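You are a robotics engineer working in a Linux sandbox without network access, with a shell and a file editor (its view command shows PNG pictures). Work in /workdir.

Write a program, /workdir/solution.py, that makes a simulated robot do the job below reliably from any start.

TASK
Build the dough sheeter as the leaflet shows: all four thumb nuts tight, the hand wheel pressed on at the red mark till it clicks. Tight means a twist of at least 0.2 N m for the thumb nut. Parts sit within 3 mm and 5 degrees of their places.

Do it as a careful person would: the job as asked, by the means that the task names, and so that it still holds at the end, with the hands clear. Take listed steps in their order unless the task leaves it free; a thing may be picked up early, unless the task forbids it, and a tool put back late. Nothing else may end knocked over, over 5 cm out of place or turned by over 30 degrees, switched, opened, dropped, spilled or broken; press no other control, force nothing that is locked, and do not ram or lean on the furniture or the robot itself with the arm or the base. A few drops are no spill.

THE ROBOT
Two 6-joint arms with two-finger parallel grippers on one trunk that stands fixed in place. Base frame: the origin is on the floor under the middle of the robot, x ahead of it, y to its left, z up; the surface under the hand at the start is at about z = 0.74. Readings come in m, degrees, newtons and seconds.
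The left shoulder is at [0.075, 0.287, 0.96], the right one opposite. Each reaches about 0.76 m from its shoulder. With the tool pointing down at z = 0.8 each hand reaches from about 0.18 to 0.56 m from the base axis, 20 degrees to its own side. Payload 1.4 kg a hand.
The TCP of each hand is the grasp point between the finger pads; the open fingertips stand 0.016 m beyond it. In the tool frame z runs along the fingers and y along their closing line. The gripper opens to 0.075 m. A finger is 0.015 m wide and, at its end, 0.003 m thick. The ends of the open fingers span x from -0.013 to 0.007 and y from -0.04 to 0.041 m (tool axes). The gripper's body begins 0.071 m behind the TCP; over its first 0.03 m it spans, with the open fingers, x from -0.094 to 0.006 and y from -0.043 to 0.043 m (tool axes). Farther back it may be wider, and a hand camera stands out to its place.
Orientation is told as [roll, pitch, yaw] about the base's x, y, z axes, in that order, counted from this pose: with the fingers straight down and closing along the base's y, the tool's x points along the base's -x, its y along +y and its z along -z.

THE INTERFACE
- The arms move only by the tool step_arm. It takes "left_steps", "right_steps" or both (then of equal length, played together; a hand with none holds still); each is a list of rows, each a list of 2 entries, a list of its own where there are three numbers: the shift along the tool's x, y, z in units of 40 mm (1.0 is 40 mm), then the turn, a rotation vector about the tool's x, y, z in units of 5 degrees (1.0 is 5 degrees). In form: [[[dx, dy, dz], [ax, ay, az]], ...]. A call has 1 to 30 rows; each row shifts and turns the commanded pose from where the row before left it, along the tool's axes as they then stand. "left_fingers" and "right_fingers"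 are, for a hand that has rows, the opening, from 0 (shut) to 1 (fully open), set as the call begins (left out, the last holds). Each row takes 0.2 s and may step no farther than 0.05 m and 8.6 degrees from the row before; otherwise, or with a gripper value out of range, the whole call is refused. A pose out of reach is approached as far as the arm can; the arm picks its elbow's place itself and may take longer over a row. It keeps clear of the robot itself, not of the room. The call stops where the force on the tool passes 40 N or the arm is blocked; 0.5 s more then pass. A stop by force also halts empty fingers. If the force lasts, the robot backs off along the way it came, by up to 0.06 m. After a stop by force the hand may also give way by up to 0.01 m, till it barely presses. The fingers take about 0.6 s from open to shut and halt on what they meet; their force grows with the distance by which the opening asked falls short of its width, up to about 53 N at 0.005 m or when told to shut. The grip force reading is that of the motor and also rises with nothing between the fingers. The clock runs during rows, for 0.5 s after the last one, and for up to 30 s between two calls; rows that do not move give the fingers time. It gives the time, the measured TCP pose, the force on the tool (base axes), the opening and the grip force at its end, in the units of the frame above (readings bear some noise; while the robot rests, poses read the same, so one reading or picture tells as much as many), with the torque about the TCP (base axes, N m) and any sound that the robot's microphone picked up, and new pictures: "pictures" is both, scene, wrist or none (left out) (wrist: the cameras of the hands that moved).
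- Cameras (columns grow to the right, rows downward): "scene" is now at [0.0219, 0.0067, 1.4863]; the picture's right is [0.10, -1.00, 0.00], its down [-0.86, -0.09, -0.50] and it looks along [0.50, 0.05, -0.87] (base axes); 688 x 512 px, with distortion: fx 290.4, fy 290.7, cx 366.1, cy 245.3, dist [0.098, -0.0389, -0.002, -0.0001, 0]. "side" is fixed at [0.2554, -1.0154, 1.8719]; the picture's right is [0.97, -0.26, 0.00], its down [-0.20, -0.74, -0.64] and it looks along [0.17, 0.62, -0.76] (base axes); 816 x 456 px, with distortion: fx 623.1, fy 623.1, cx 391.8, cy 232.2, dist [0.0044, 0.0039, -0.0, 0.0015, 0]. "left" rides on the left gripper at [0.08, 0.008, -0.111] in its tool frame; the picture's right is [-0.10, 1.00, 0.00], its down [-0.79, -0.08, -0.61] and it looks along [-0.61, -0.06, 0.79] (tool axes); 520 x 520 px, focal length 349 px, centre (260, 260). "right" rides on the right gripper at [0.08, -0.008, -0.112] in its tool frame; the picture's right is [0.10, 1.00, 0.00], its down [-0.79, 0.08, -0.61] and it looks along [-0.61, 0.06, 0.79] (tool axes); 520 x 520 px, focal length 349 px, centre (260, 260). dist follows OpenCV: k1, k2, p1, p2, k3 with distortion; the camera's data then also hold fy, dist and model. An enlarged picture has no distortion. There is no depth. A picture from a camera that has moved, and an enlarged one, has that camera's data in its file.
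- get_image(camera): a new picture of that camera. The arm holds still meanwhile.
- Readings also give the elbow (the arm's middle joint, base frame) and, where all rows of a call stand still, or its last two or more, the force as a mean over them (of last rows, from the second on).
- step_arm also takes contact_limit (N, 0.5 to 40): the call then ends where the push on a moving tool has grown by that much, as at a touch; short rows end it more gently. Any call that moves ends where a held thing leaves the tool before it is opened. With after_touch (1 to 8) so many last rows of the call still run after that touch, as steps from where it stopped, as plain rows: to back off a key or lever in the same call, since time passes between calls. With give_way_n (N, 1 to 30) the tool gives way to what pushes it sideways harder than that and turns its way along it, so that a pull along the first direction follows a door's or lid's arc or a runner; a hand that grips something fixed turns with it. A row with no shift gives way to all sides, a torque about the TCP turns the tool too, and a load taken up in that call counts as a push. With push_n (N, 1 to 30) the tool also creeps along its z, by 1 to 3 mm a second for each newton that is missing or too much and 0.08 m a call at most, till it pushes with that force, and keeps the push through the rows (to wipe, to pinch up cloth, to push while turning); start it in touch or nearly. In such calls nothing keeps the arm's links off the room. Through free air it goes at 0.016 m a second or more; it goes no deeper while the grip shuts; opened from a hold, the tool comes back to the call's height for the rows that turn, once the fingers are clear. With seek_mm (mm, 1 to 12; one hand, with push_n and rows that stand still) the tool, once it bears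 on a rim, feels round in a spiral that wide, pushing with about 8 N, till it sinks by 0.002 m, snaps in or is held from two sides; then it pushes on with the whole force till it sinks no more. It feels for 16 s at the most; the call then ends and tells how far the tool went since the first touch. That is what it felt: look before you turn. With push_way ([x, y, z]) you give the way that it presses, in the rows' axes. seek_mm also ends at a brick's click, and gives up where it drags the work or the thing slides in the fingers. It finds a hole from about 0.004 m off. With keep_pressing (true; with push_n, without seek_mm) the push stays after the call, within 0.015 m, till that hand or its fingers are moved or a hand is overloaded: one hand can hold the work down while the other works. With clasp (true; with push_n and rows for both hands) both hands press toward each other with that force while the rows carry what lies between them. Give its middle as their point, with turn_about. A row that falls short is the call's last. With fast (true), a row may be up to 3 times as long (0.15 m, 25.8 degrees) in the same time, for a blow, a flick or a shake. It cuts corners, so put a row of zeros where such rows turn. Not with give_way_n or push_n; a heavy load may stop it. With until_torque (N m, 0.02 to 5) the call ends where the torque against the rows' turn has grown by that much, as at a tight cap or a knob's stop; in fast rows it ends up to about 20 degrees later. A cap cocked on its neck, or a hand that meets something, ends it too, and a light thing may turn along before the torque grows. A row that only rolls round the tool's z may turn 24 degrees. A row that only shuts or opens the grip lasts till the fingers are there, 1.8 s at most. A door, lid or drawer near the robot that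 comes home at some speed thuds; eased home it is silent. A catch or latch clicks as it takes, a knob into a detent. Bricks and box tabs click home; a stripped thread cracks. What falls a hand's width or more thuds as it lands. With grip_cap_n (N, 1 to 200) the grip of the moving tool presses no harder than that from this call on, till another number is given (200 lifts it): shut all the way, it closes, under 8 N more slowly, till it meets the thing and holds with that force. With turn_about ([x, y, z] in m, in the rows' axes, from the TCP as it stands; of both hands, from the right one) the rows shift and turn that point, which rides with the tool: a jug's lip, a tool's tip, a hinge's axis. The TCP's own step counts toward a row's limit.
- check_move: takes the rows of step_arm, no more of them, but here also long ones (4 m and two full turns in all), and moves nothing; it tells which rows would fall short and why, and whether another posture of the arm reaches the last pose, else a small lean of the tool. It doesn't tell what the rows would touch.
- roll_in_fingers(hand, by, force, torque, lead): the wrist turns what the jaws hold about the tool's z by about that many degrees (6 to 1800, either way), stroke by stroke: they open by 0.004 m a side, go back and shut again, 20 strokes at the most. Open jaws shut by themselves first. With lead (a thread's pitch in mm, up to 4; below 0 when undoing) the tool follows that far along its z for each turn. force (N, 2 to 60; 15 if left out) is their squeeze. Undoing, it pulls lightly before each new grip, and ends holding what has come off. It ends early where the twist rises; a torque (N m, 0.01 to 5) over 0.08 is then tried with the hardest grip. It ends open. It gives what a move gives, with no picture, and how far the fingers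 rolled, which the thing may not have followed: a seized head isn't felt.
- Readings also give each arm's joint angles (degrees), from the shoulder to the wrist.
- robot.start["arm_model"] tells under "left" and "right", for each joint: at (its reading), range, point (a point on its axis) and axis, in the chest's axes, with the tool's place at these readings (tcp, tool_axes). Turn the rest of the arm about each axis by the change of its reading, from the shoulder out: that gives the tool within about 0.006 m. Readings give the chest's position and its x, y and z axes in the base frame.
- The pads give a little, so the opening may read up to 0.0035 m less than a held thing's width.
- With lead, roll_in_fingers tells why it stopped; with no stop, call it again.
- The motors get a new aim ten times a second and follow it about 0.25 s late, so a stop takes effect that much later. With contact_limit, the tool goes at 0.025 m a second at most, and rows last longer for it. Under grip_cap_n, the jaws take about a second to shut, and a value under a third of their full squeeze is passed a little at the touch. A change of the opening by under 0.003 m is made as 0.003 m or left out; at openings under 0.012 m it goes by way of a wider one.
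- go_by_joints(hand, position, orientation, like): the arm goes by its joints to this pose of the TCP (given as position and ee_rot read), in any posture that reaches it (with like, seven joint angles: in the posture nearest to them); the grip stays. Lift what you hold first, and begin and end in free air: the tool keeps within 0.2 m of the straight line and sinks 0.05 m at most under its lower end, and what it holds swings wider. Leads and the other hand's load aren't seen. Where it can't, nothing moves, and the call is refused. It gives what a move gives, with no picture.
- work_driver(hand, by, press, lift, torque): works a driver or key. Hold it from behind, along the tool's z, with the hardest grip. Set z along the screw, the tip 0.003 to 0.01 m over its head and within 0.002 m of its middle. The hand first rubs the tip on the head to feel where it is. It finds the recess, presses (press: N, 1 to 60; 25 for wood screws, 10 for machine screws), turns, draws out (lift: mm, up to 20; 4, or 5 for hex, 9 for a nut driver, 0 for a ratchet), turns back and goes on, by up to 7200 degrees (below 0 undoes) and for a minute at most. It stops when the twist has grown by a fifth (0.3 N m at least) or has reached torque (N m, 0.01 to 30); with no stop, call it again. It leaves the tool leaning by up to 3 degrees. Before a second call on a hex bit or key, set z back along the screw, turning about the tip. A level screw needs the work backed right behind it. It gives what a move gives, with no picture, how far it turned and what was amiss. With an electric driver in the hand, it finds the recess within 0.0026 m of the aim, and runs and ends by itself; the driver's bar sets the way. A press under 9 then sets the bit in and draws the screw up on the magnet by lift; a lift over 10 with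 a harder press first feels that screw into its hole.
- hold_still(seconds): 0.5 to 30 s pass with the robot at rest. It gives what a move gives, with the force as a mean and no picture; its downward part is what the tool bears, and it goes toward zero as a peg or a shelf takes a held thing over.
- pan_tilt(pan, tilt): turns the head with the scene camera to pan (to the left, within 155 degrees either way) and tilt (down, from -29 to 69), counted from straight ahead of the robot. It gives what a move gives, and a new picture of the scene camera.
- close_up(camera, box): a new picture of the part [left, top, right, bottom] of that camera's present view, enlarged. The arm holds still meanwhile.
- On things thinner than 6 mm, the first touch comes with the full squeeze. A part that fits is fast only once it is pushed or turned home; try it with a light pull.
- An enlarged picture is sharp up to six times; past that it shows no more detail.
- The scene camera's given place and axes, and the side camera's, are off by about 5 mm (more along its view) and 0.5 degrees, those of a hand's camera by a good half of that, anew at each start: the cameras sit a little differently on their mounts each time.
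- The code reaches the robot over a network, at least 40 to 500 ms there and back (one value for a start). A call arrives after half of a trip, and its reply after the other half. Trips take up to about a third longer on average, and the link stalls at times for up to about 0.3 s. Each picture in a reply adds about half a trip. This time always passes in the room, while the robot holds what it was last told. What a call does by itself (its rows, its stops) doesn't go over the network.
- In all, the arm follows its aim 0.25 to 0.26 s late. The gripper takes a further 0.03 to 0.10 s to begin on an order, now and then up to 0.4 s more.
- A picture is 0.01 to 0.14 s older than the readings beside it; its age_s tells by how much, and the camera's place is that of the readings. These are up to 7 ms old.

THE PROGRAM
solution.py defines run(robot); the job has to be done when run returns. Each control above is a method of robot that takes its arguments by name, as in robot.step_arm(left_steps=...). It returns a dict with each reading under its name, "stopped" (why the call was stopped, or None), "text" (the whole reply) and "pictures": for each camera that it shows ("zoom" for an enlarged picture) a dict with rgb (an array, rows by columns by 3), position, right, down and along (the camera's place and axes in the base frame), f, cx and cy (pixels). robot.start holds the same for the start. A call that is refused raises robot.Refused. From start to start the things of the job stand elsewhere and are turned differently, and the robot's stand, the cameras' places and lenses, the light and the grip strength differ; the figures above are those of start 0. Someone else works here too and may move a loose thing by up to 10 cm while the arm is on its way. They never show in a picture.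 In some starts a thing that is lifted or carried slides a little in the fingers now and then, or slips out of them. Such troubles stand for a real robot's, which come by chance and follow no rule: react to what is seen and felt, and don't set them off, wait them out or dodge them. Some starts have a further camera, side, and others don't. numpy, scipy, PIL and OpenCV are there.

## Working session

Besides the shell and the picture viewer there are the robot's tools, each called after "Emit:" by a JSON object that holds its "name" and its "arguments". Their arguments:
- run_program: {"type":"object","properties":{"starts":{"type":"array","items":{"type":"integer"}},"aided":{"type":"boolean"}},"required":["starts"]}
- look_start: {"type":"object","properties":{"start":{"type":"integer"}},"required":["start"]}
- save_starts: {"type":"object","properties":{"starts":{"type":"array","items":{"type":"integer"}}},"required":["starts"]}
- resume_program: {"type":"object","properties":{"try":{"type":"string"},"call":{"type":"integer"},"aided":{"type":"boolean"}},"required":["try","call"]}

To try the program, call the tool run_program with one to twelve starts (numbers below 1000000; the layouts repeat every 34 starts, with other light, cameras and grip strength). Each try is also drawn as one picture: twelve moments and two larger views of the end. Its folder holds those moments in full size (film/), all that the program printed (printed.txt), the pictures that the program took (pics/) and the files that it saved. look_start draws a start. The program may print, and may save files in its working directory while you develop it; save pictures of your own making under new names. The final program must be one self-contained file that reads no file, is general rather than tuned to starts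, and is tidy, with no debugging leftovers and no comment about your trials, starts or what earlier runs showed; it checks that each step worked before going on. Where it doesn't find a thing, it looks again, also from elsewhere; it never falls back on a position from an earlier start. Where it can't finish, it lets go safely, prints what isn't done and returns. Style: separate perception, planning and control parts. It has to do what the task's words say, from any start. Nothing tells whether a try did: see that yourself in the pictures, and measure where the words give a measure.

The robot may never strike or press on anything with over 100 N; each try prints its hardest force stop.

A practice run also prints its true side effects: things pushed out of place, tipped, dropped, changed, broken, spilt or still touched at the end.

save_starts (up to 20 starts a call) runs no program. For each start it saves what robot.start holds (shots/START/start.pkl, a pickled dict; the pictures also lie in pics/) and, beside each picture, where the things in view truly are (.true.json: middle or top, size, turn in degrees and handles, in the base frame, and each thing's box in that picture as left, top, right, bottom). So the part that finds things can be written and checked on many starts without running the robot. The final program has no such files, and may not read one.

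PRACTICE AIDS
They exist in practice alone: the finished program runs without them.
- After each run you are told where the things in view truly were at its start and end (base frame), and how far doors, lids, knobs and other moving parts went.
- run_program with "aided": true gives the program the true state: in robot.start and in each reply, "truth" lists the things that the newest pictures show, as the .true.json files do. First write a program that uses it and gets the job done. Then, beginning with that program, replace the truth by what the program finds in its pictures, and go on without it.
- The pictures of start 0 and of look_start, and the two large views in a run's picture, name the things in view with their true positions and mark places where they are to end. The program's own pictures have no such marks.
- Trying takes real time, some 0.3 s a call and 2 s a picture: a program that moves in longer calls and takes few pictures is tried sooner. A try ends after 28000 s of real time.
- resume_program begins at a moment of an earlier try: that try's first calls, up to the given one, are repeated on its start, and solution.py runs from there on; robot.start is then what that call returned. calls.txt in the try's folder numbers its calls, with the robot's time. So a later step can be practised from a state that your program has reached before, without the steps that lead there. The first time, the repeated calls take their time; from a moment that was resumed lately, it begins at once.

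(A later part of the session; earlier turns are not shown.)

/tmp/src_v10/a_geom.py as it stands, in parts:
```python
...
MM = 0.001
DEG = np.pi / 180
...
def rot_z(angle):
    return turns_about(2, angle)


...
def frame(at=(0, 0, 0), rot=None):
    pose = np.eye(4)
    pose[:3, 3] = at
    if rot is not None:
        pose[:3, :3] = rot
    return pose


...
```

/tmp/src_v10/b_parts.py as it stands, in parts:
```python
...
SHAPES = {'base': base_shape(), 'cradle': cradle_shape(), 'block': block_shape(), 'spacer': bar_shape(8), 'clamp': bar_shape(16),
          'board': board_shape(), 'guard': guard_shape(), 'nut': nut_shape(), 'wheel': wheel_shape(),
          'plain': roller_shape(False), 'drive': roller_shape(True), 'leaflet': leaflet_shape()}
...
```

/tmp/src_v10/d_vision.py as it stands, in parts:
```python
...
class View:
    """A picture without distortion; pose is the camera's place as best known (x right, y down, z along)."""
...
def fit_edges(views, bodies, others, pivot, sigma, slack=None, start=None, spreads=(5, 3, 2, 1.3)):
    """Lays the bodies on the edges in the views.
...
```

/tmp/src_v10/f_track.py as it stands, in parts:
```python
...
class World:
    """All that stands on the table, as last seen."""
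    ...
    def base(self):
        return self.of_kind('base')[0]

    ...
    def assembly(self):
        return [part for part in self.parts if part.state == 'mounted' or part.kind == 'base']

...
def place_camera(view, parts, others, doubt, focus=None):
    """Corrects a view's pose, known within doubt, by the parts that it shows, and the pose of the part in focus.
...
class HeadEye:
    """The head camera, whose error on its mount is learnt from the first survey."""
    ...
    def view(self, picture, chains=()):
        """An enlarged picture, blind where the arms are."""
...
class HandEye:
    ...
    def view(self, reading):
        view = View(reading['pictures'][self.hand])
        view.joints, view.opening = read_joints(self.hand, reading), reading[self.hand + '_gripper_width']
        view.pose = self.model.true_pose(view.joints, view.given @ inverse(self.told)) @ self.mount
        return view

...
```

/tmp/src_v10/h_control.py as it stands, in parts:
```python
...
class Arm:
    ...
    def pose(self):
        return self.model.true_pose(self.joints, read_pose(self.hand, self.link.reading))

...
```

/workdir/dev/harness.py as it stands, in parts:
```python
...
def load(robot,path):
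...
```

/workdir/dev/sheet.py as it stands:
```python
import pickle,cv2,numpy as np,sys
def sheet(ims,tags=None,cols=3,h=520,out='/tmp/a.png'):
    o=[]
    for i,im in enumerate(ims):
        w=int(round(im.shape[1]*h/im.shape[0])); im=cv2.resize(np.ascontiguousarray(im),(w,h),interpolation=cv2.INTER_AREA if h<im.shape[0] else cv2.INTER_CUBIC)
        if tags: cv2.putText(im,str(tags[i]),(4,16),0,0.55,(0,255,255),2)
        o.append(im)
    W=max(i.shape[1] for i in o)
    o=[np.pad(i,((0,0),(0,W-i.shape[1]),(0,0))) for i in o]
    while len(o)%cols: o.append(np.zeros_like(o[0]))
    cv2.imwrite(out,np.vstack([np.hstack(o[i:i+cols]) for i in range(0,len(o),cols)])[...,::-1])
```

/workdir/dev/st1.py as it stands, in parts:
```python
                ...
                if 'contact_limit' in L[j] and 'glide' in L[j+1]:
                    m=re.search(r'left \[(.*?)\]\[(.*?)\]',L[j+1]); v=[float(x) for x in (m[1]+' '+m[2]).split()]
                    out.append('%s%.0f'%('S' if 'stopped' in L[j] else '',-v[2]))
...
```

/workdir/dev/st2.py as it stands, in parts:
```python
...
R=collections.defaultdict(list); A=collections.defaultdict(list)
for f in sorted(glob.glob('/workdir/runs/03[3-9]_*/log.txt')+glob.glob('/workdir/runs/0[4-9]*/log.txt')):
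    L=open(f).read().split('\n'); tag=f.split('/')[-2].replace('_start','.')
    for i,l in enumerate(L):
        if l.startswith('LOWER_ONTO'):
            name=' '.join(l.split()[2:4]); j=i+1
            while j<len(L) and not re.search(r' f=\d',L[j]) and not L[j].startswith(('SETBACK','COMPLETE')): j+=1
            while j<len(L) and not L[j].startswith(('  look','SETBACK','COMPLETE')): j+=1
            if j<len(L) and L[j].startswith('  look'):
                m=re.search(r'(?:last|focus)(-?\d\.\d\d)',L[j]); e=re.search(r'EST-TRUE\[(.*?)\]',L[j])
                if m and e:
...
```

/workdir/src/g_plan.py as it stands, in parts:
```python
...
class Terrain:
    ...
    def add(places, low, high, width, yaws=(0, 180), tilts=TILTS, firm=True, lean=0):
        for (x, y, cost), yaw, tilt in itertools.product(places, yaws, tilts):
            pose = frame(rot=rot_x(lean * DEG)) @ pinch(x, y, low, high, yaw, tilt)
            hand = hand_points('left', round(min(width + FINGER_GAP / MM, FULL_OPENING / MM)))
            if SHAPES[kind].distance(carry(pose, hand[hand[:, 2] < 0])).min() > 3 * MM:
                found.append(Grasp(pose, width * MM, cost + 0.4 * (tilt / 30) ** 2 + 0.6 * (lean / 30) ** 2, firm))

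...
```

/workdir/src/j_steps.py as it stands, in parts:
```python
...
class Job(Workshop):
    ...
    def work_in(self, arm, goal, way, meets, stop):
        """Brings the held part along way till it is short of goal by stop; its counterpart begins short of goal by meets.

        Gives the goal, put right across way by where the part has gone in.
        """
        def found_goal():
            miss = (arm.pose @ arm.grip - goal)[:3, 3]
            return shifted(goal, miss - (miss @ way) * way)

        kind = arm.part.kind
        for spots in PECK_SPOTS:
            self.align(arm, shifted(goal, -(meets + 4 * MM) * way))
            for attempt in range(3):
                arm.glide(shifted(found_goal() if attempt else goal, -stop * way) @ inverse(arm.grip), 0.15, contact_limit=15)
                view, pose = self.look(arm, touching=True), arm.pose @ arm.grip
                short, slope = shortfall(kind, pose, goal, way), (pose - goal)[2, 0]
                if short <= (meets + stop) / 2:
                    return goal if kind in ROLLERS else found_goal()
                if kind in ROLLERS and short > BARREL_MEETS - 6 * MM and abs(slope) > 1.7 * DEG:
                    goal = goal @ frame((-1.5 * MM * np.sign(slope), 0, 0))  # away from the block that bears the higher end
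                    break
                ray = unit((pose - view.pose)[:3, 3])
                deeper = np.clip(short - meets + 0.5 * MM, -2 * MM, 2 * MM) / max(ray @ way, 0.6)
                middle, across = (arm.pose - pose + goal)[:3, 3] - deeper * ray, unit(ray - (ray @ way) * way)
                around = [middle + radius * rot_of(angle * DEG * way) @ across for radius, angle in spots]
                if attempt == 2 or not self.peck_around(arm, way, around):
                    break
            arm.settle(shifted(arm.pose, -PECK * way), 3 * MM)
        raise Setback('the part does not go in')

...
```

View /tmp/a.png

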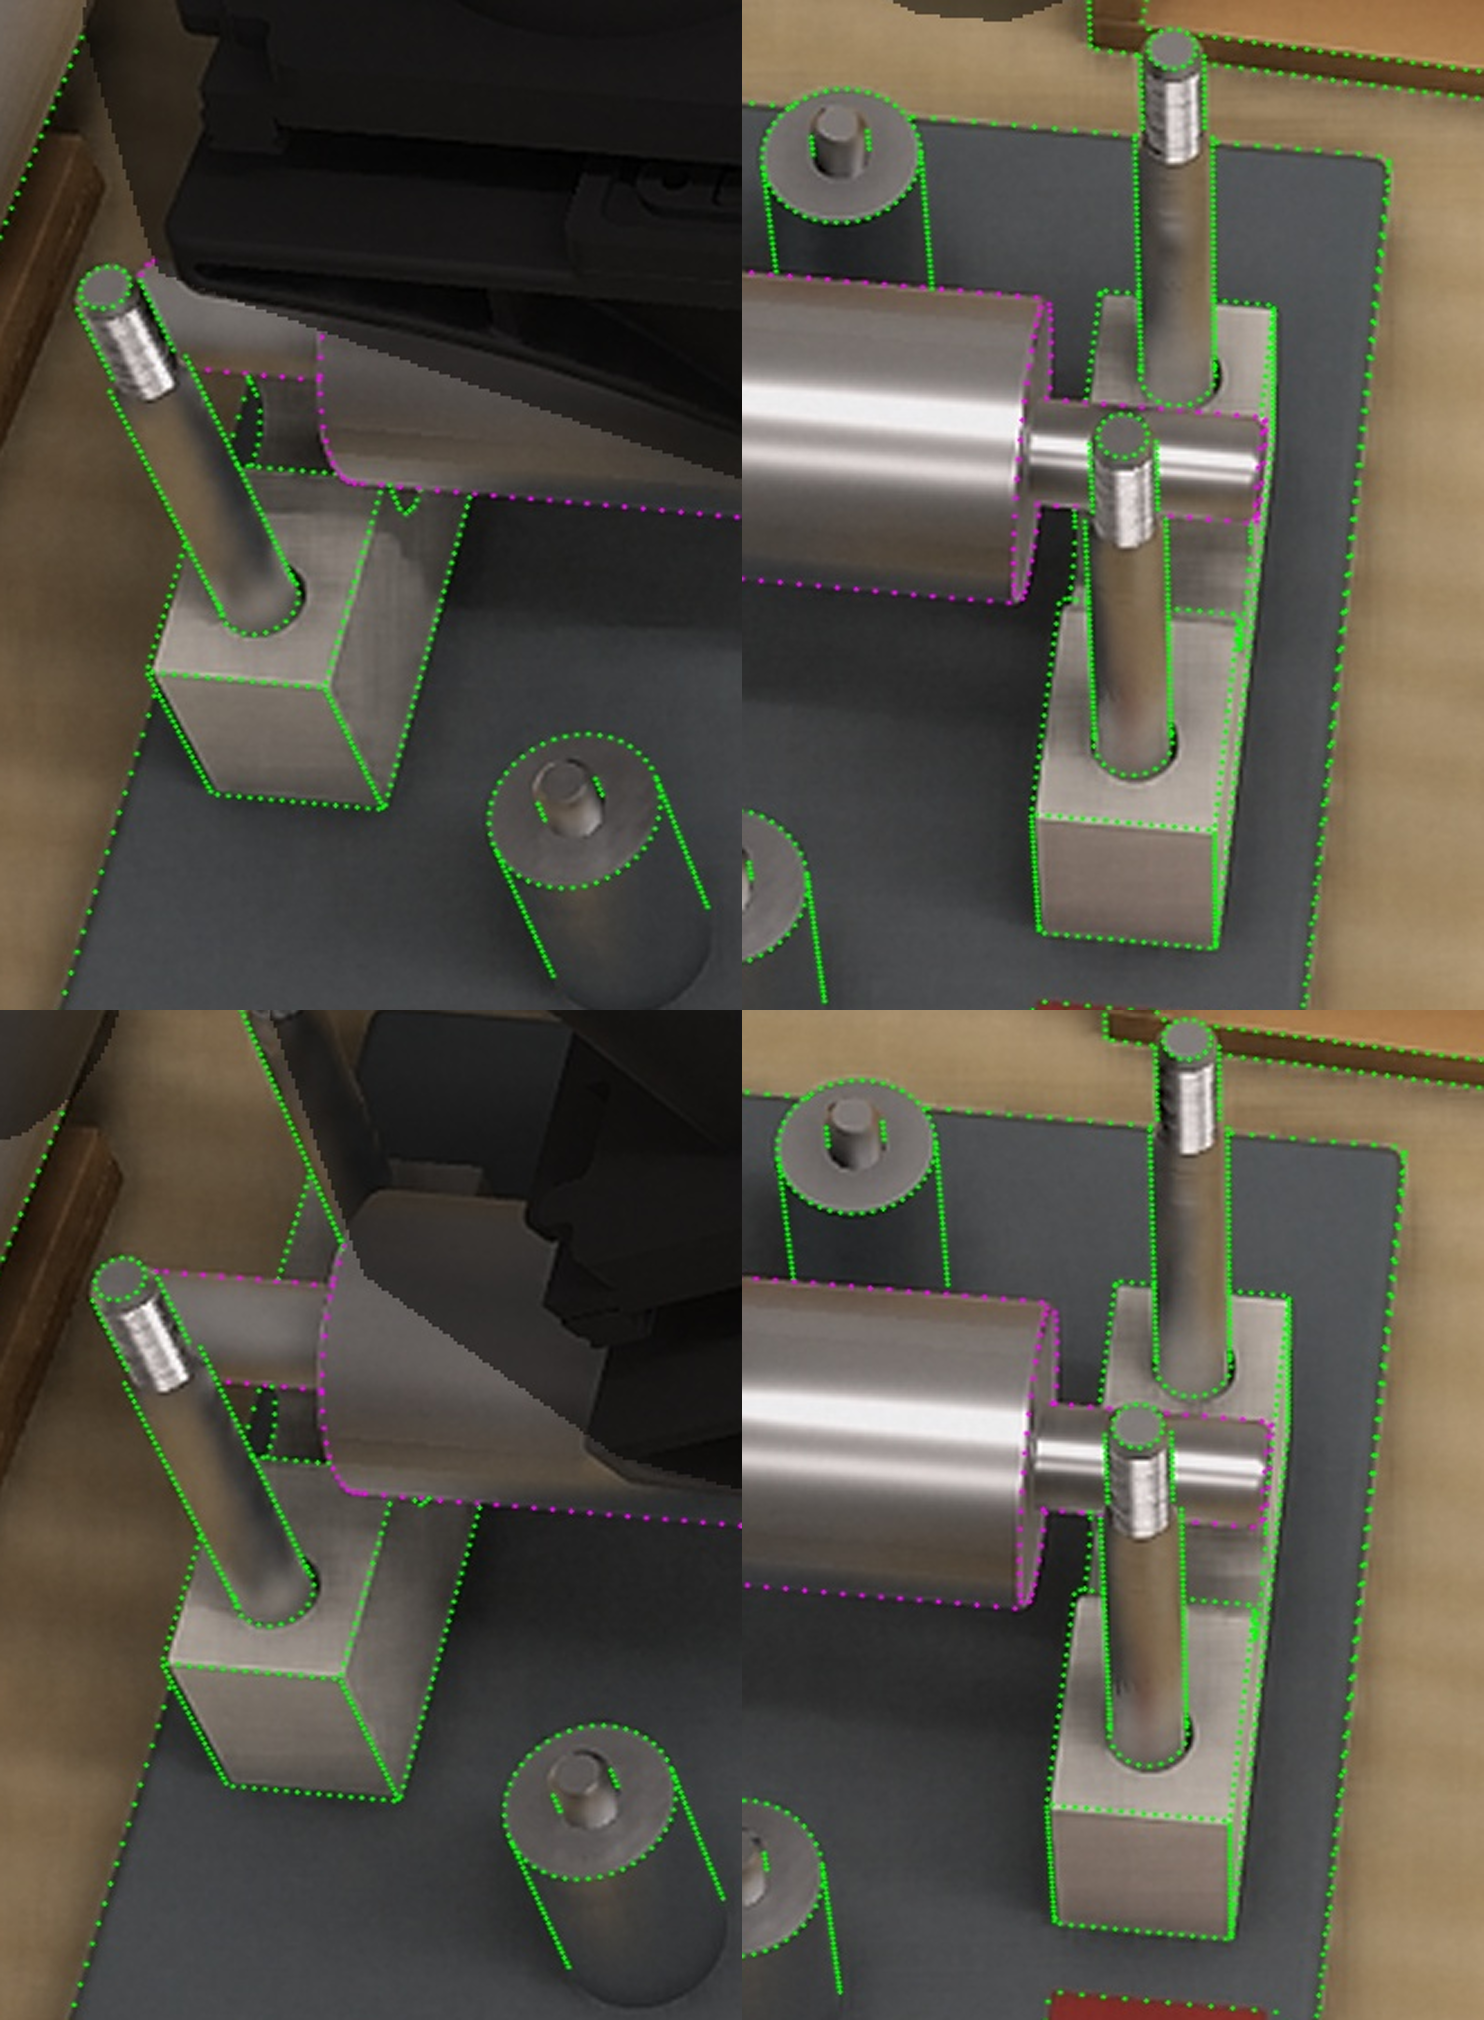

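```bash
cd /workdir/dev; export OMP_NUM_THREADS=1 PYTHONPATH=.:$PYTHONPATH; cat > st3.py <<'E'
from core import *
import re,glob,pickle
for f in sorted(glob.glob('/workdir/runs/03[3-9]_*/log.txt')+glob.glob('/workdir/runs/0[4-9]*/log.txt')):
    L=open(f).read().split('\n'); tag=f.split('/')[-2].replace('_start','.')
    ref=[]
    for i,l in enumerate(L):
        if l.startswith('LOWER_ONTO'):
            name=l.split()[2]; j=i+1; T=[]; H=[]
            while j<len(L) and not re.search(r' f=\d',L[j]) and not L[j].startswith(('SETBACK','COMPLETE')):
                if 'contact_limit' in L[j]:
                    t=re.search(r'T \[(.*?)\]',L[j])[1].split(); m=re.search(r'left \[(.*?)\]',L[j+1]); T.append('%s/%s'%(t[0],m[1].split()[2] if m else ''))
                e=re.search(r'EST-TRUE\[(.*?)\]',L[j])
                if e: H.append([float(x) for x in e[1].split()])
                j+=1
            while j<len(L) and not L[j].startswith(('  look','SETBACK','COMPLETE')): j+=1
            e=re.search(r'EST-TRUE\[(.*?)\]',L[j]) if j<len(L) else None
            e=np.array([float(x) for x in e[1].split()]) if e else None
            if name in('lower','gap','upper') and e is not None: ref.append(e)
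            if name in('plain','drive') and ref:
                r=np.median(ref,0); s=''
                try:
                    ck=pickle.load(open(f.replace('log.txt','ck_%d.pkl'%(3 if name=='plain' else 10)),'rb'))['parts']
                    B=[p for k,p,_ in ck if k=='base'][0]; P=[p for k,p,_ in ck if k==name][0]
                    if e is not None: s='true off %.1f est off %.1f'%(((P-B)[:3,3]*1e3-e+r)@B[:3,1]*np.sign(B[1,1]),(P-B)[:3,3]@B[:3,1]*1e3*np.sign(B[1,1]))
                except Exception as x: pass
                print(tag,name,L[i].split()[1][0],'held err',np.round(np.mean(H[-4:],0)-r,1) if H else '',s,' T',' '.join(T))
E
python3 st3.py
```

```text
033.10 plain l held err [-0.8 -1.9 -0.3] true off 2.0 est off -0.0  T 0.02/-1.4 -0.02/-0.8
033.10 drive l held err [ 0.9 -1.7  0.9] true off 1.3 est off 0.0  T 0.01/-2.0 0.11/-1.3
033.5 plain l held err [ 0.6 -2.7  0.3] true off 2.1 est off -0.0  T 0.03/-0.8 0.00/-0.5
033.5 drive l held err [-0.5 -1.8  2. ] true off 1.2 est off 0.0  T 0.13/-2.1 0.09/-15.3 0.10/-15.2 0.07/-15.3
033.5 drive l held err [-0.8 -0.8 -0.3] true off 0.2 est off 0.0  T 0.03/-0.1 0.00/-1.6
034.1 plain l held err [0.7 0.7 0.2] true off -1.0 est off 0.0  T 0.01/-0.4 -0.20/-1.1
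034.1 drive l held err [0.9 0.9 0.7] true off -0.7 est off 0.0  T 0.02/-0.9 -0.25/-1.0
034.18 plain l held err [ 0.6 -2.   0.4] true off 1.0 est off 0.1  T 0.00/-2.0 -0.04/-0.6
034.18 drive l held err [-1.  -1.6  1.6] true off 0.3 est off 0.1  T 0.03/-1.3 -0.11/-1.5
034.2 plain l held err [-0.1 -1.1  0.8] true off 2.0 est off 0.2  T -0.04/-0.8 -0.43/-0.7
034.2 drive l held err [-0.3 -1.1  0.5] true off 1.3 est off 0.3  T 0.01/-2.5 -0.23/-0.8
034.5 plain l held err [ 0.5 -2.2  0.4] true off 0.1 est off 0.1  T 0.24/-3.2 0.00/-2.1 -0.12/-0.5
034.5 drive l held err [ 0.7 -2.4  0.6] true off 2.2 est off 0.3  T 0.06/-3.4 -0.14/-0.6
038.13 plain l held err [-0.4  0.4  0.8] true off 0.1 est off 0.2  T -0.34/-3.5 0.00/-3.2 -0.31/0.1
038.13 drive l held err [-0.1  0.5  0.4] true off -0.7 est off 0.1  T 0.04/-1.9 -0.15/-0.6
038.18 plain l held err [ 0.1 -1.8  0.5] true off 1.0 est off 0.1  T -0.01/-3.7 -0.13/-0.0
038.18 drive l held err [-1.2 -1.5  1. ] true off 1.2 est off 0.1  T 0.02/-1.9 -0.17/-0.9
038.4 plain l held err [ 1.8 -0.4  0.3] true off -0.0 est off 0.1  T 0.06/-2.1 -0.02/-0.3
038.4 drive l held err [ 1.8 -0.3  0.4] true off 0.3 est off 0.1  T 0.05/1.0 -0.24/-1.3
038.9 plain l held err [-2.   0.6  0.2] true off 0.0 est off 0.1  T -0.02/-1.0 -0.20/-0.1
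038.9 drive l held err [-2.6  1.2  0.7] true off 0.2 est off 0.2  T 0.00/0.3 -0.09/-1.5
039.10 plain l held err [-1.4 -2.2  0.2] true off 1.1 est off 0.1  T 0.28/-3.3 -0.02/-2.4 0.13/-0.2
039.10 drive l held err [ 0.8 -1.6  1. ] true off 1.3 est off 0.3  T 0.02/-0.7 -0.09/-1.5
039.11 plain l held err [-0.5  1.1 -0.4] true off -0.9 est off -0.1  T 0.02/-1.5 0.10/-0.3
039.11 drive l held err [-0.1  1.4  0.4] true off -0.8 est off -0.0  T 0.05/-0.2 -0.33/-0.9
039.15 plain l held err [ 1.6 -0.1  0.5] true off 0.0 est off 0.1  T -0.01/-3.1 -0.10/-0.9
039.15 drive l held err [ 1.4 -0.4  1.4] true off -0.8 est off -0.0  T 0.09/-1.0 0.05/-0.9
039.19 plain l held err [-1.2  0.8  1. ] true off -0.4 est off 0.1  T 0.05/-0.1 -0.33/-1.3
039.19 drive l held err [-1.2  1.   1. ] true off -0.3 est off 0.1  T 0.02/-1.7 -0.33/-1.5
039.6 plain l held err [-1.8 -1.7  0.7] true off 1.0 est off 0.1  T 0.01/0.7 0.01/-0.7
039.6 drive l held err [ 0.7 -1.1  0.9] true off 0.6 est off 0.0  T 0.20/-2.1 0.15/-8.7 0.15/-9.0 -0.20/-9.0
039.8 plain l held err [1.  1.4 0.4] true off -2.0 est off 0.0  T 0.05/0.2 -0.19/-1.4
039.8 drive l held err [1.1 1.6 1.4] true off -0.8 est off 0.2  T -0.01/0.2 -0.26/-1.5
040.0 plain l held err [-1.   1.4  0. ] true off -2.5 est off -0.2  T -0.29/-3.8 0.03/-1.9 0.02/-0.4
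040.0 drive l held err [-1.2  0.6  0.5] true off 2.2 est off 0.3  T 0.03/-1.4 -0.01/-1.2
040.12 plain l held err [-0.8  0.4 -0.4] true off 0.3 est off 0.0  T 0.00/-1.3 0.00/0.1
040.12 drive l held err [-1.   0.6 -0.2] true off -0.8 est off 0.0  T -0.01/-0.4 0.00/-2.7
040.13 plain l held err [-0.2  0.3  0.5] true off -1.9 est off -0.1  T 0.00/-0.2 0.01/-3.1
040.13 drive l held err [-0.1  0.3  0.8] true off 0.3 est off 0.0  T 0.02/-2.2 -0.13/-1.7
040.14 plain l held err [-0.8 -0.2 -0.9] true off 1.0 est off 0.1  T -0.01/-1.6 0.01/0.0
040.14 drive l held err [-0.6  0.6  0.5] true off -0.7 est off 0.0  T 0.21/-2.7 0.02/-0.8 0.04/-2.3
040.15 plain l held err [ 1.5 -0.2  0.6] true off 0.0 est off 0.1  T 0.01/-0.8 0.02/-0.9
040.15 drive l held err [ 1.8 -0.1  0.9] true off -0.7 est off 0.1  T 0.03/-0.7 0.12/-1.4
040.16 plain l held err [ 0.9 -1.2  0.4] true off 1.0 est off 0.2  T 0.01/-0.7 0.19/-0.9
040.16 drive l held err [0.1 0.7 0.4] true off -2.7 est off -0.2  T 0.05/-1.9 0.03/-1.5
040.17 plain l held err [0.1 0.8 0. ] true off 1.0 est off 0.2  T 0.03/-0.0 -0.25/-0.7
040.17 drive l held err [-0.1  0.6 -0. ] true off 1.2 est off 0.3  T 0.01/-0.7 0.04/-2.6
040.3 plain l held err [-0.  -2.3 -0. ] true off 2.0 est off 0.1  T 0.30/-2.4 0.33/-3.9 0.03/1.5 0.02/-2.0
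040.3 drive l held err [ 0.5 -1.7  0.2] true off -0.7 est off -0.0  T 0.05/-1.1 0.00/-1.7
040.6 plain l held err [-0.9 -2.7 -0.1]   T 0.36/-2.7
040.6 plain l held err [ 1.5 -2.7 -0.1] true off 1.0 est off 0.1  T 0.39/-2.4 0.04/-0.6 -0.01/-1.8
040.6 drive l held err [ 1.2 -1.1  1.1] true off 0.4 est off 0.2  T 0.03/-0.8 -0.23/-1.7
040.7 plain l held err [-1.9 -0.7  0.4] true off 2.0 est off 0.3  T 0.03/-2.0 -0.05/-1.7
040.7 drive l held err [-1.6 -0.4  1. ] true off 1.3 est off 0.3  T 0.04/-0.7 -0.30/-1.7
```

```bash
cd /workdir; python3 - <<'E'
import json,glob
f=sorted(glob.glob('shots/0/**/*scene*.true.json',recursive=True))[0]
for t in json.load(open(f)):
    print({k:v for k,v in t.items() if k!='box'}) if isinstance(t,dict) else print(t)
E
for r in 033_start10 033_start5 034_start1 034_start18 034_start2 038_start13 038_start4 038_start9 039_start11 039_start15 039_start19 039_start6 039_start8 040_start0 040_start12 040_start13 040_start14 040_start16 040_start17 040_start3 040_start7; do echo -n "$r "; grep -m1 -o "('bas', 'l', '[^']*')" runs/$r/log.txt; done; ls runs/040_start6/pics | sed -n 30,60p | tr '\n' ' '
```

```text
time_s
things
033_start10 ('bas', 'l', '[562 167 740]')
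033_start5 ('bas', 'l', '[515 190 740]')
034_start1 ('bas', 'l', '[462 117 740]')
034_start18 ('bas', 'l', '[548 71 740]')
034_start2 ('bas', 'l', '[450 218 740]')
038_start13 ('bas', 'l', '[445 169 740]')
038_start4 ('bas', 'l', '[452 169 740]')
038_start9 ('bas', 'l', '[451 83 740]')
039_start11 ('bas', 'l', '[405 184 740]')
039_start15 ('bas', 'l', '[460 68 740]')
039_start19 ('bas', 'l', '[399 165 740]')
039_start6 ('bas', 'l', '[395 182 740]')
039_start8 ('bas', 'l', '[446 34 740]')
040_start0 ('bas', 'l', '[452 20 740]')
040_start12 ('bas', 'l', '[438 117 740]')
040_start13 ('bas', 'l', '[445 169 740]')
040_start14 ('bas', 'l', '[490 212 740]')
040_start16 ('bas', 'l', '[488 186 740]')
040_start17 ('bas', 'l', '[505 113 740]')
040_start3 ('bas', 'l', '[473 62 740]')
040_start7 ('bas', 'l', '[408 136 740]')
017_left.png 020_left.json 020_left.png 023_left.json 023_left.png 025_left.json 025_left.png 030_left.json 030_left.png 033_left.json 033_left.png 037_left.json 037_left.png 041_left.json 041_left.png 043_left.json 043_left.png 045_left.json 045_left.png 048_left.json 048_left.png 052_left.json 052_left.png 056_right.json 056_right.png 059_right.json 059_right.png 062_right.json 062_right.png 064_right.json 064_right.png 
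```

```bash
cd /workdir; python3 - <<'E'
import json,glob
f=sorted(glob.glob('shots/0/**/*scene*.true.json',recursive=True))[0]
for t in json.load(open(f))['things']:
    print({k:v for k,v in t.items() if k!='box'})
E
ls runs/040_start6/pics | grep -v json | sed -n 1,90p | tr '\n' ' '; cat runs/040_start6/pics/$(ls runs/040_start6/pics | grep zoom | grep json | sed -n 10p); cat dev/h2.py | head -50
```

```text
{'name': 'sheeter base', 'centre': [0.45, 0.02, 0.804], 'size': [0.26, 0.18, 0.128], 'yaw': -90.0, 'tilt': 0, 'foot_top_z': [0.74, 0.868]}
{'name': 'bearing block', 'centre': [0.327, -0.244, 0.758], 'size': [0.024, 0.08, 0.036], 'yaw': -8.0, 'tilt': 0, 'foot_top_z': [0.74, 0.776]}
{'name': 'bearing block', 'centre': [0.329, -0.348, 0.758], 'size': [0.024, 0.08, 0.036], 'yaw': 65.0, 'tilt': 0, 'foot_top_z': [0.74, 0.776]}
{'name': 'bearing block', 'centre': [0.512, -0.445, 0.758], 'size': [0.024, 0.08, 0.036], 'yaw': -31.0, 'tilt': 0, 'foot_top_z': [0.74, 0.776]}
{'name': 'bearing block', 'centre': [0.478, -0.251, 0.758], 'size': [0.024, 0.08, 0.036], 'yaw': 11.0, 'tilt': 0, 'foot_top_z': [0.74, 0.776]}
{'name': 'gap spacer', 'centre': [0.717, -0.374, 0.744], 'size': [0.024, 0.08, 0.008], 'yaw': -79.0, 'tilt': 0, 'foot_top_z': [0.74, 0.748]}
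{'name': 'clamp bar', 'centre': [0.329, -0.482, 0.748], 'size': [0.024, 0.08, 0.016], 'yaw': -32.0, 'tilt': 0, 'foot_top_z': [0.74, 0.756]}
{'name': 'dough board', 'centre': [0.606, 0.082, 0.749], 'size': [0.17, 0.058, 0.018], 'yaw': 86.0, 'tilt': 0, 'foot_top_z': [0.74, 0.758]}
{'name': 'gap spacer', 'centre': [0.431, -0.144, 0.744], 'size': [0.024, 0.08, 0.008], 'yaw': 94.0, 'tilt': 0, 'foot_top_z': [0.74, 0.748]}
{'name': 'clamp bar', 'centre': [0.444, -0.384, 0.748], 'size': [0.024, 0.08, 0.016], 'yaw': -174.0, 'tilt': 0, 'foot_top_z': [0.74, 0.756]}
{'name': 'dough board', 'centre': [0.629, -0.11, 0.749], 'size': [0.17, 0.058, 0.018], 'yaw': -90.0, 'tilt': 0, 'foot_top_z': [0.74, 0.758]}
{'name': 'plain roller', 'centre': [0.416, 0.286, 0.766], 'size': [0.04, 0.04, 0.242], 'yaw': -90.0, 'tilt': 90, 'foot_top_z': [0.745, 0.787]}
{'name': 'drive roller', 'centre': [0.431, 0.209, 0.766], 'size': [0.04, 0.04, 0.271], 'yaw': -90.0, 'tilt': 90, 'foot_top_z': [0.745, 0.787]}
{'name': 'roller guard', 'centre': [0.407, 0.492, 0.754], 'size': [0.24, 0.084, 0.028], 'yaw': -143.0, 'tilt': 0, 'foot_top_z': [0.74, 0.768]}
{'name': 'thumb nut', 'centre': [0.304, 0.126, 0.747], 'size': [0.027, 0.027, 0.015], 'yaw': -1.0, 'tilt': 0, 'foot_top_z': [0.74, 0.755]}
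{'name': 'thumb nut', 'centre': [0.303, 0.017, 0.747], 'size': [0.027, 0.027, 0.015], 'yaw': 62.0, 'tilt': 0, 'foot_top_z': [0.74, 0.755]}
000_left.png 000_right.png 000_scene.png 000_side.png 004_scene.png 005_zoom.png 006_zoom.png 007_zoom.png 008_zoom.png 009_zoom.png 010_zoom.png 011_zoom.png 012_zoom.png 015_left.png 017_left.png 020_left.png 023_left.png 025_left.png 030_left.png 033_left.png 037_left.png 041_left.png 043_left.png 045_left.png 048_left.png 052_left.png 056_right.png 059_right.png 062_right.png 064_right.png 067_right.png 072_right.png 075_right.png 079_right.png 081_right.png 083_right.png 086_right.png 088_right.png 090_right.png 094_right.png 098_left.png 100_left.png 106_left.png 109_left.png 110_zoom.png 112_left.png 113_zoom.png 117_left.png 118_zoom.png 122_left.png 123_zoom.png 125_left.png 126_zoom.png 127_left.png 128_zoom.png 132_left.png 133_zoom.png 138_left.png 139_zoom.png 143_left.png 144_zoom.png 151_left.png 154_left.png 159_zoom.png 160_zoom.png 161_zoom.png 162_zoom.png 163_zoom.png 164_zoom.png 165_zoom.png 167_zoom.png 169_left.png 171_left.png 178_left.png 180_left.png 181_zoom.png 184_left.png 185_zoom.png 187_left.png 188_zoom.png 192_left.png 193_zoom.png 195_left.png 196_zoom.png 200_left.png 201_zoom.png 204_left.png 205_zoom.png 207_left.png 208_zoom.png {"position": [0.0264, 0.0101, 1.4914], "right": [0.138, -0.9904, 0.0], "down": [-0.8216, -0.1145, -0.5585], "along": [0.5531, 0.077, -0.8295], "f": 1624.0, "cx": 596.6, "cy": 147.9, "age_s": 0.113}from core import *
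import sys,glob
def rerun(path):
    d=pickle.load(open(path,'rb')); known=[(SHAPES[k],p) for k,p in d['known']]
    H=Hunt(d['kind'],d['last'],known,d['hints']); o=''
    for s in d['surveys']:
        vs=[]
        for v in s:
            rgb=cv2.imdecode(v['jpg'],1); P=v['pose']
            u=View(dict(rgb=rgb,f=v['f'],cx=v['centre'][0]+.5,cy=v['centre'][1]+.5,position=P[:3,3],right=P[:3,0],down=P[:3,1],along=P[:3,2]))
            u.blind=np.unpackbits(v['blind'])[:u.blind.size].reshape(u.blind.shape)>0; vs.append(u)
        H.look_through(Survey(vs,d['outline'])); g=H.lead()
        if g is None: o+=' | none'; continue
        c=H.middle(g.pose); T=d['truth']; e=min((np.linalg.norm(c-t['centre']) for t in T),default=np.nan)
        o+=' | %.0f %s at%s up%.2f err%.0f'%(g.score,np.round(g.shares,2),np.round(c*1e3).astype(int),g.pose[2,2],e*1e3)
    print(path.split('runs/')[1],d['kind'],'found',H.found(),o,flush=True)
for p in sys.argv[1:]: rerun(p)
```

```bash
cd /workdir; python3 - <<'E'
import cv2,numpy as np
im=cv2.imread('runs/040_start6/pics/193_zoom.png'); H,W=im.shape[:2]; print(H,W)
a=np.hstack([cv2.resize(im[int(H*.38):int(H*.66),a:a+int(W*.16)],None,fx=7,fy=7,interpolation=cv2.INTER_CUBIC) for a in (int(W*.13),int(W*.73))])
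a=(255*(a/255.)**.7).astype(np.uint8)
cv2.imwrite('/tmp/a.png',a)
E
sed -n 1,140p src/a_geom.py | sed -n 75,140p; sed -n 140,278p src/a_geom.py
```

```text
510 688
    return frame((x, y, z), rot_z(yaw))


def inverse(pose):
    return frame(-pose[:3, :3].T @ pose[:3, 3], pose[:3, :3].T)


def carry(pose, points):
    return np.asarray(points, float) @ pose[:3, :3].T + pose[:3, 3]


def shifted(pose, by):
    return frame(pose[:3, 3] + by, pose[:3, :3])


def nudged(pose, twist):
    """The pose shifted by twist[:3] and turned by twist[3:] about its own origin (outer axes)."""
    return frame(pose[:3, 3] + twist[:3], rot_of(twist[3:]) @ pose[:3, :3])


def twist_between(a, b):
    return np.r_[b[:3, 3] - a[:3, 3], vector_of(b[:3, :3] @ a[:3, :3].T)]


def gap_between(a, b):
    twist = twist_between(a, b)
    return np.linalg.norm(twist[:3]), np.linalg.norm(twist[3:])


def is_near(a, b, within):
    """Tells if two poses agree within a distance; a difference in height counts half."""
    twist = twist_between(a, b)
    return np.linalg.norm(twist[:3] * (1, 1, 0.5)) < within and np.linalg.norm(twist[3:]) < within / 0.08


def yaw_of(pose):
    return np.arctan2(pose[1, 0], pose[0, 0])


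def wrapped(angle, period=2 * np.pi):
    return (angle + period / 2) % period - period / 2


def unit(v):
    return v / np.maximum(np.linalg.norm(v, axis=-1, keepdims=True), 1e-12)


def corner_distance(a, b):
    return np.hypot(np.maximum(a, 0), np.maximum(b, 0)) + np.minimum(np.maximum(a, b), 0)


class Shape:
    """A rigid thing made of boxes and cylinders, with the edges that a camera sees on it. Sizes are given in mm."""

    def __init__(self, spacing=2.0):
        self.spacing = spacing * MM
        self.boxes, self.cylinders, self.hoops = [], [], []
        self.points, self.tangents = np.zeros((0, 3)), np.zeros((0, 3))
        self.flanks = []
        self.low, self.high = np.full(3, np.inf), np.full(3, -np.inf)

    @property
    def middle(self):
        return (self.low + self.high) / 2

    def _steps(self, length):
    def _steps(self, length):
        n = max(1, int(round(length / self.spacing)))
        return (np.arange(n) + 0.5) / n

    def _add_edge(self, points, tangents):
        self.points = np.vstack([self.points, points])
        self.tangents = np.vstack([self.tangents, np.broadcast_to(tangents, points.shape)])

    def _grow(self, low, high):
        self.low, self.high = np.minimum(self.low, low), np.maximum(self.high, high)

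    def line(self, a, b):
        a, b = np.array(a) * MM, np.array(b) * MM
        self._add_edge(a + self._steps(np.linalg.norm(b - a))[:, None] * (b - a), unit(b - a))
        return self

    def loop(self, corners):
        for a, b in zip(corners, corners[1:] + corners[:1]):
            self.line(a, b)
        return self

    def rectangle(self, x0, x1, y0, y1, z):
        return self.loop([(x0, y0, z), (x1, y0, z), (x1, y1, z), (x0, y1, z)])

    def ring(self, centre, radius, axis=2):
        u, v = np.eye(3)[(axis + 1) % 3], np.eye(3)[(axis + 2) % 3]
        a = 2 * np.pi * self._steps(max(2 * np.pi * radius * MM, 16 * self.spacing))[:, None]
        self._add_edge((np.array(centre) + radius * (np.cos(a) * u + np.sin(a) * v)) * MM, np.cos(a) * v - np.sin(a) * u)
        return self

    def box(self, x0, x1, y0, y1, z0, z1, edges=True):
        self.boxes.append((np.array([x0, y0, z0]) * MM, np.array([x1, y1, z1]) * MM))
        self._grow(*self.boxes[-1])
        if edges:
            self.rectangle(x0, x1, y0, y1, z0).rectangle(x0, x1, y0, y1, z1)
            for x, y in itertools.product((x0, x1), (y0, y1)):
                self.line((x, y, z0), (x, y, z1))
        return self

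    def cylinder(self, foot, radius, length, axis=2, rings=(0, 1), solid=True):
        along = np.eye(3)[axis]
        for end in rings:
            self.ring(np.array(foot) + end * length * along, radius, axis)
        foot, radius, length = np.array(foot) * MM, radius * MM, length * MM
        self.flanks.append((foot + self._steps(length)[:, None] * length * along, radius, axis))
        self._grow(foot - radius * (1 - along), foot + radius * (1 - along) + length * along)
        if solid:
            self.cylinders.append((foot, radius, length, axis))
        return self

    def hoop(self, radius, half, z0, z1):
        """A solid ring about the z axis, without edges of its own."""
        self.hoops.append(np.array([radius, half, z0, z1]) * MM)
        self._grow(np.array([-radius - half, -radius - half, z0]) * MM, np.array([radius + half, radius + half, z1]) * MM)
        return self

    def edges(self, eye):
        """Points and tangents of the sharp edges, and of the round parts' outlines as seen from eye."""
        points, tangents = [self.points], [self.tangents]
        for spine, radius, axis in self.flanks:
            along = np.eye(3)[axis]
            out = (eye - spine[0]) * (1 - along)
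            k = radius / max(np.linalg.norm(out), radius * 1.01)
            for sign in (-1, 1):
                points.append(spine + radius * (k * unit(out) + sign * np.sqrt(1 - k * k) * np.cross(along, unit(out))))
                tangents.append(np.broadcast_to(along, spine.shape))
        return np.vstack(points), np.vstack(tangents)

    def hides(self, eye, points, skin=0.15 * MM):
        """Which of the points lie behind this shape as seen from eye."""
        ray = points - eye
        ray[np.abs(ray) < 1e-9] = 1e-9

        def slab(low, high, rays):
            a, b = (low - eye) / rays, (high - eye) / rays
            return np.minimum(a, b), np.maximum(a, b)

        enter, leave = slab(self.low, self.high, ray)
        near = np.flatnonzero(np.maximum(enter.max(1), 0) < np.minimum(leave.min(1), 1))
        hidden = np.zeros(len(points), bool)
        if not len(near):
            return hidden
        ray = ray[near]
        for low, high in self.boxes:
            enter, leave = slab(low + skin, high - skin, ray)
            hidden[near] |= np.maximum(enter.max(1), 0) < np.minimum(leave.min(1), 1)
        tubes = [((0, 0, z0 + MM), radius + half, z1 - z0 - 2 * MM, 2, radius - half) for radius, half, z0, z1 in self.hoops]
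        for foot, radius, length, axis, bore in [(*cylinder, 0) for cylinder in self.cylinders] + tubes:
            foot, across = np.array(foot), 1 - np.eye(3)[axis]
            o, d = (eye - foot) * across, ray * across
            a, b = (d * d).sum(1), d @ o
            square = b * b - a * (o @ o - (radius - skin) ** 2)
            root = np.sqrt(np.maximum(square, 0))
            enter, leave = slab(foot + skin, foot + length - skin, ray)
            ends = np.array([np.maximum((-b - root) / a, enter[:, axis]).clip(0), np.minimum((root - b) / a, leave[:, axis]).clip(None, 1)])
            hidden[near] |= (square > 0) & (ends[0] < ends[1]) & ((a * ends ** 2 + 2 * b * ends + o @ o).max(0) >= bore ** 2)
        return hidden

    def distance(self, points):
        """Signed distance of the points from the shape."""
        best = np.full(len(points), np.inf)
        for low, high in self.boxes:
            q = np.maximum(low - points, points - high)
            best = np.minimum(best, np.linalg.norm(np.maximum(q, 0), axis=1) + np.minimum(q.max(1), 0))
        for foot, radius, length, axis in self.cylinders:
            d = points - foot
            best = np.minimum(best, corner_distance(np.hypot(d[:, (axis + 1) % 3], d[:, (axis + 2) % 3]) - radius,
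                                                    np.maximum(-d[:, axis], d[:, axis] - length)))
        for radius, half, z0, z1 in self.hoops:
            best = np.minimum(best, corner_distance(np.abs(np.hypot(points[:, 0], points[:, 1]) - radius) - half,
                                                    np.maximum(z0 - points[:, 2], points[:, 2] - z1)))
        return best

    def skin(self):
        """Points on the surface, close enough to each other to draw the shape into a height map."""
        def steps(a, b):
            return np.linspace(a, b, int(np.ceil((b - a) / (1.8 * MM))) + 1)

        def grid(*values):
            return np.stack(np.meshgrid(*values), -1).reshape(-1, len(values))

        def round_part(foot, radii, heights, axis):
            r, a, h = grid(radii, steps(0, 2 * np.pi * max(radii)) / max(radii), heights).T
            return foot + np.roll(np.column_stack([h, r * np.cos(a), r * np.sin(a)]), axis, 1)

        parts = []
        for low, high in self.boxes:
            parts += [grid(*[(low[i], high[i]) if i == face else steps(low[i], high[i]) for i in range(3)]) for face in range(3)]
        for foot, radius, length, axis in self.cylinders:
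            parts += [round_part(foot, [radius], steps(0, length), axis), round_part(foot, steps(0, radius), (0, length), axis)]
        for radius, half, z0, z1 in self.hoops:
            parts.append(round_part(0, steps(radius - half, radius + half), steps(z0, z1), 2))
        return np.vstack(parts).astype(np.float32)

    def sparse_skin(self):
        """A few hundred points spread over the shape."""
        return self.skin[np.unique(np.rint(self.skin / (7 * MM)), axis=0, return_index=True)[1]]
```

View /tmp/a.png

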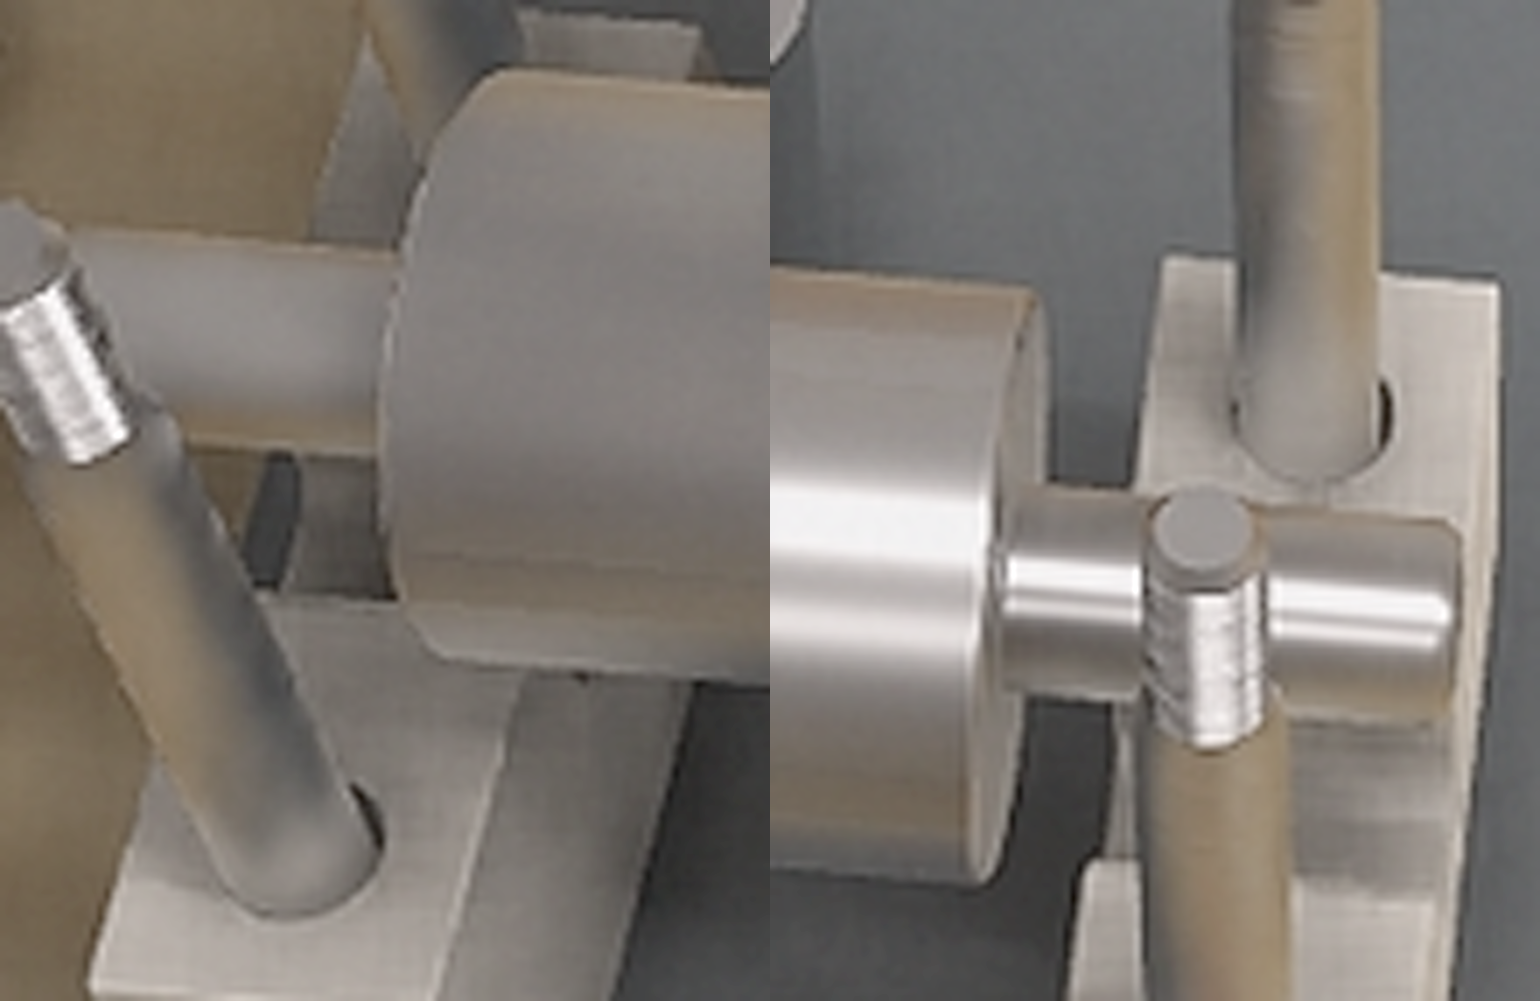

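```bash
cd /workdir/dev; export OMP_NUM_THREADS=1 PYTHONPATH=.:$PYTHONPATH; cat core.py | head -40; cat > r1.py <<'E'
from core import *
import json,pickle,sys
def pic(run,name):
    d=json.load(open(f'/workdir/runs/{run}/pics/{name}.json')); d['rgb']=cv2.imread(f'/workdir/runs/{run}/pics/{name}.png')[...,::-1].copy(); return d
run='040_start6'
st=pickle.load(open(f'/workdir/runs/{run}/ck_2.pkl','rb'))
w=World(st['outline'])
for k,p,s in st['parts']: w.add(k,p).state=s
H=HeadEye(); H.whole=View.__new__(View); H.whole.__dict__,H.error=st['head']
B=w.base.pose; print(np.round(B,4))
S=[p for p in w.parts if p.kind!='plain']
for name,h in (('118_zoom',32),('123_zoom',32),('193_zoom',32),('188_zoom',32)):
    v=H.view(pic(run,name)); G=B@frame((0,0,(40+h)*MM),rot_z(-90*DEG))
    for parts,lab in ((S,'all'),([w.base],'base')):
        v=H.view(pic(run,name))
        place_camera(v,parts,[(SHAPES['plain'],G)],HeadEye.DOUBT*(1 if lab=='all' else 4))
        out=[]
        for y0 in (-2,0,2):
            piv=frame(G[:3,3]); fit=fit_edges([v],[(SHAPES['plain'],G)],[p.body for p in w.assembly()],piv,[.003,.003,.0005]+[.015]*3,start=np.r_[0,y0*MM,0,0,0,0],spreads=(4,2,1.3))
            out.append(np.round((fit.motion@piv-piv)[:3,3]*1e3,1))
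        print(name,lab,np.round(v.pose[:3,3]*1e3,1),out)
E
python3 r1.py
```

```text
import sys,os,pickle,time
sys.path[:0]=['/workdir/src','/workdir/dev']
import glob
exec(compile(''.join(open(f).read() for f in sorted(glob.glob('/workdir/src/*.py'))),'/workdir/dev/_all.py','exec'))
open('/workdir/dev/_all.py','w').write(''.join(open(f).read() for f in sorted(glob.glob('/workdir/src/*.py'))))
from sheet import sheet
np.set_printoptions(precision=4,suppress=True,linewidth=170)
def draw(view,bodies,others=(),k=2,im=None,col=(0,255,0)):
    if im is None: im=cv2.resize(view.rgb,None,fx=k,fy=k,interpolation=cv2.INTER_CUBIC)
    p,t,_=view.visible_edges(bodies,others,most=5000)
    for u in view.project(p): cv2.circle(im,tuple(np.rint(((u+0.5)*k-0.5)*16).astype(int).tolist()),12,col,-1,cv2.LINE_AA,4)
    return im
import json
KIND={'sheeter base':'base','bearing block':'block','gap spacer':'spacer','clamp bar':'clamp','dough board':'board','plain roller':'plain','drive roller':'drive','roller guard':'guard','thumb nut':'nut','hand wheel':'wheel'}
def truth(s):
    th={}
    for f in glob.glob(f'/workdir/shots/{s}/pics/*.true.json'):
        for t in json.load(open(f))['things']: th[(t['name'],tuple(t['centre']))]=t
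    out=[]
    for (n,c),t in sorted(th.items()):
        k=KIND[n]; a=(t['yaw']+(0 if k in('board','guard') else 90))*DEG
        p=flat(c[0],c[1],a,0.766 if k in('plain','drive') else 0.74)
        if k=='drive': p=p@frame((-0.0145,0,0))
        out.append((k,p))
    return out
[[ 0.9991 -0.0418  0.      0.3953]
 [ 0.0418  0.9991 -0.      0.1817]
 [-0.      0.      1.      0.74  ]
 [ 0.      0.      0.      1.    ]]
118_zoom all [  23.5   11.6 1485. ] [array([2.4, 0.7, 0.2]), array([2.4, 0.7, 0.2]), array([2.4, 0.7, 0.2])]
118_zoom base [  22.9   11.4 1484.5] [array([2.3, 0.7, 0.1]), array([2.3, 0.7, 0.1]), array([2.3, 0.7, 0.1])]
123_zoom all [  23.5   11.6 1485. ] [array([0.4, 1.4, 0.1]), array([0.4, 1.4, 0.1]), array([0.4, 1.4, 0.1])]
123_zoom base [  22.9   11.4 1484.5] [array([0.4, 1.4, 0.1]), array([0.4, 1.4, 0.1]), array([0.4, 1.4, 0.1])]
193_zoom all [  23.5   11.5 1484.9] [array([-2.1,  0.1, -0. ]), array([-2.1,  0.1, -0. ]), array([-2.2,  2.3,  0.1])]
193_zoom base [  22.8   11.5 1484.4] [array([-2.1,  0. , -0. ]), array([-2.1,  0. , -0. ]), array([-2.3,  2.2,  0.1])]
188_zoom all [  23.5   11.5 1484.9] [array([-2.1,  0.5,  0.1]), array([-2.1,  0.5,  0.1]), array([-2.1,  0.5,  0.1])]
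188_zoom base [  22.7   11.5 1484.4] [array([-2.1,  0.4,  0.1]), array([-2.1,  0.4,  0.1]), array([-2.1,  0.4,  0.1])]
```

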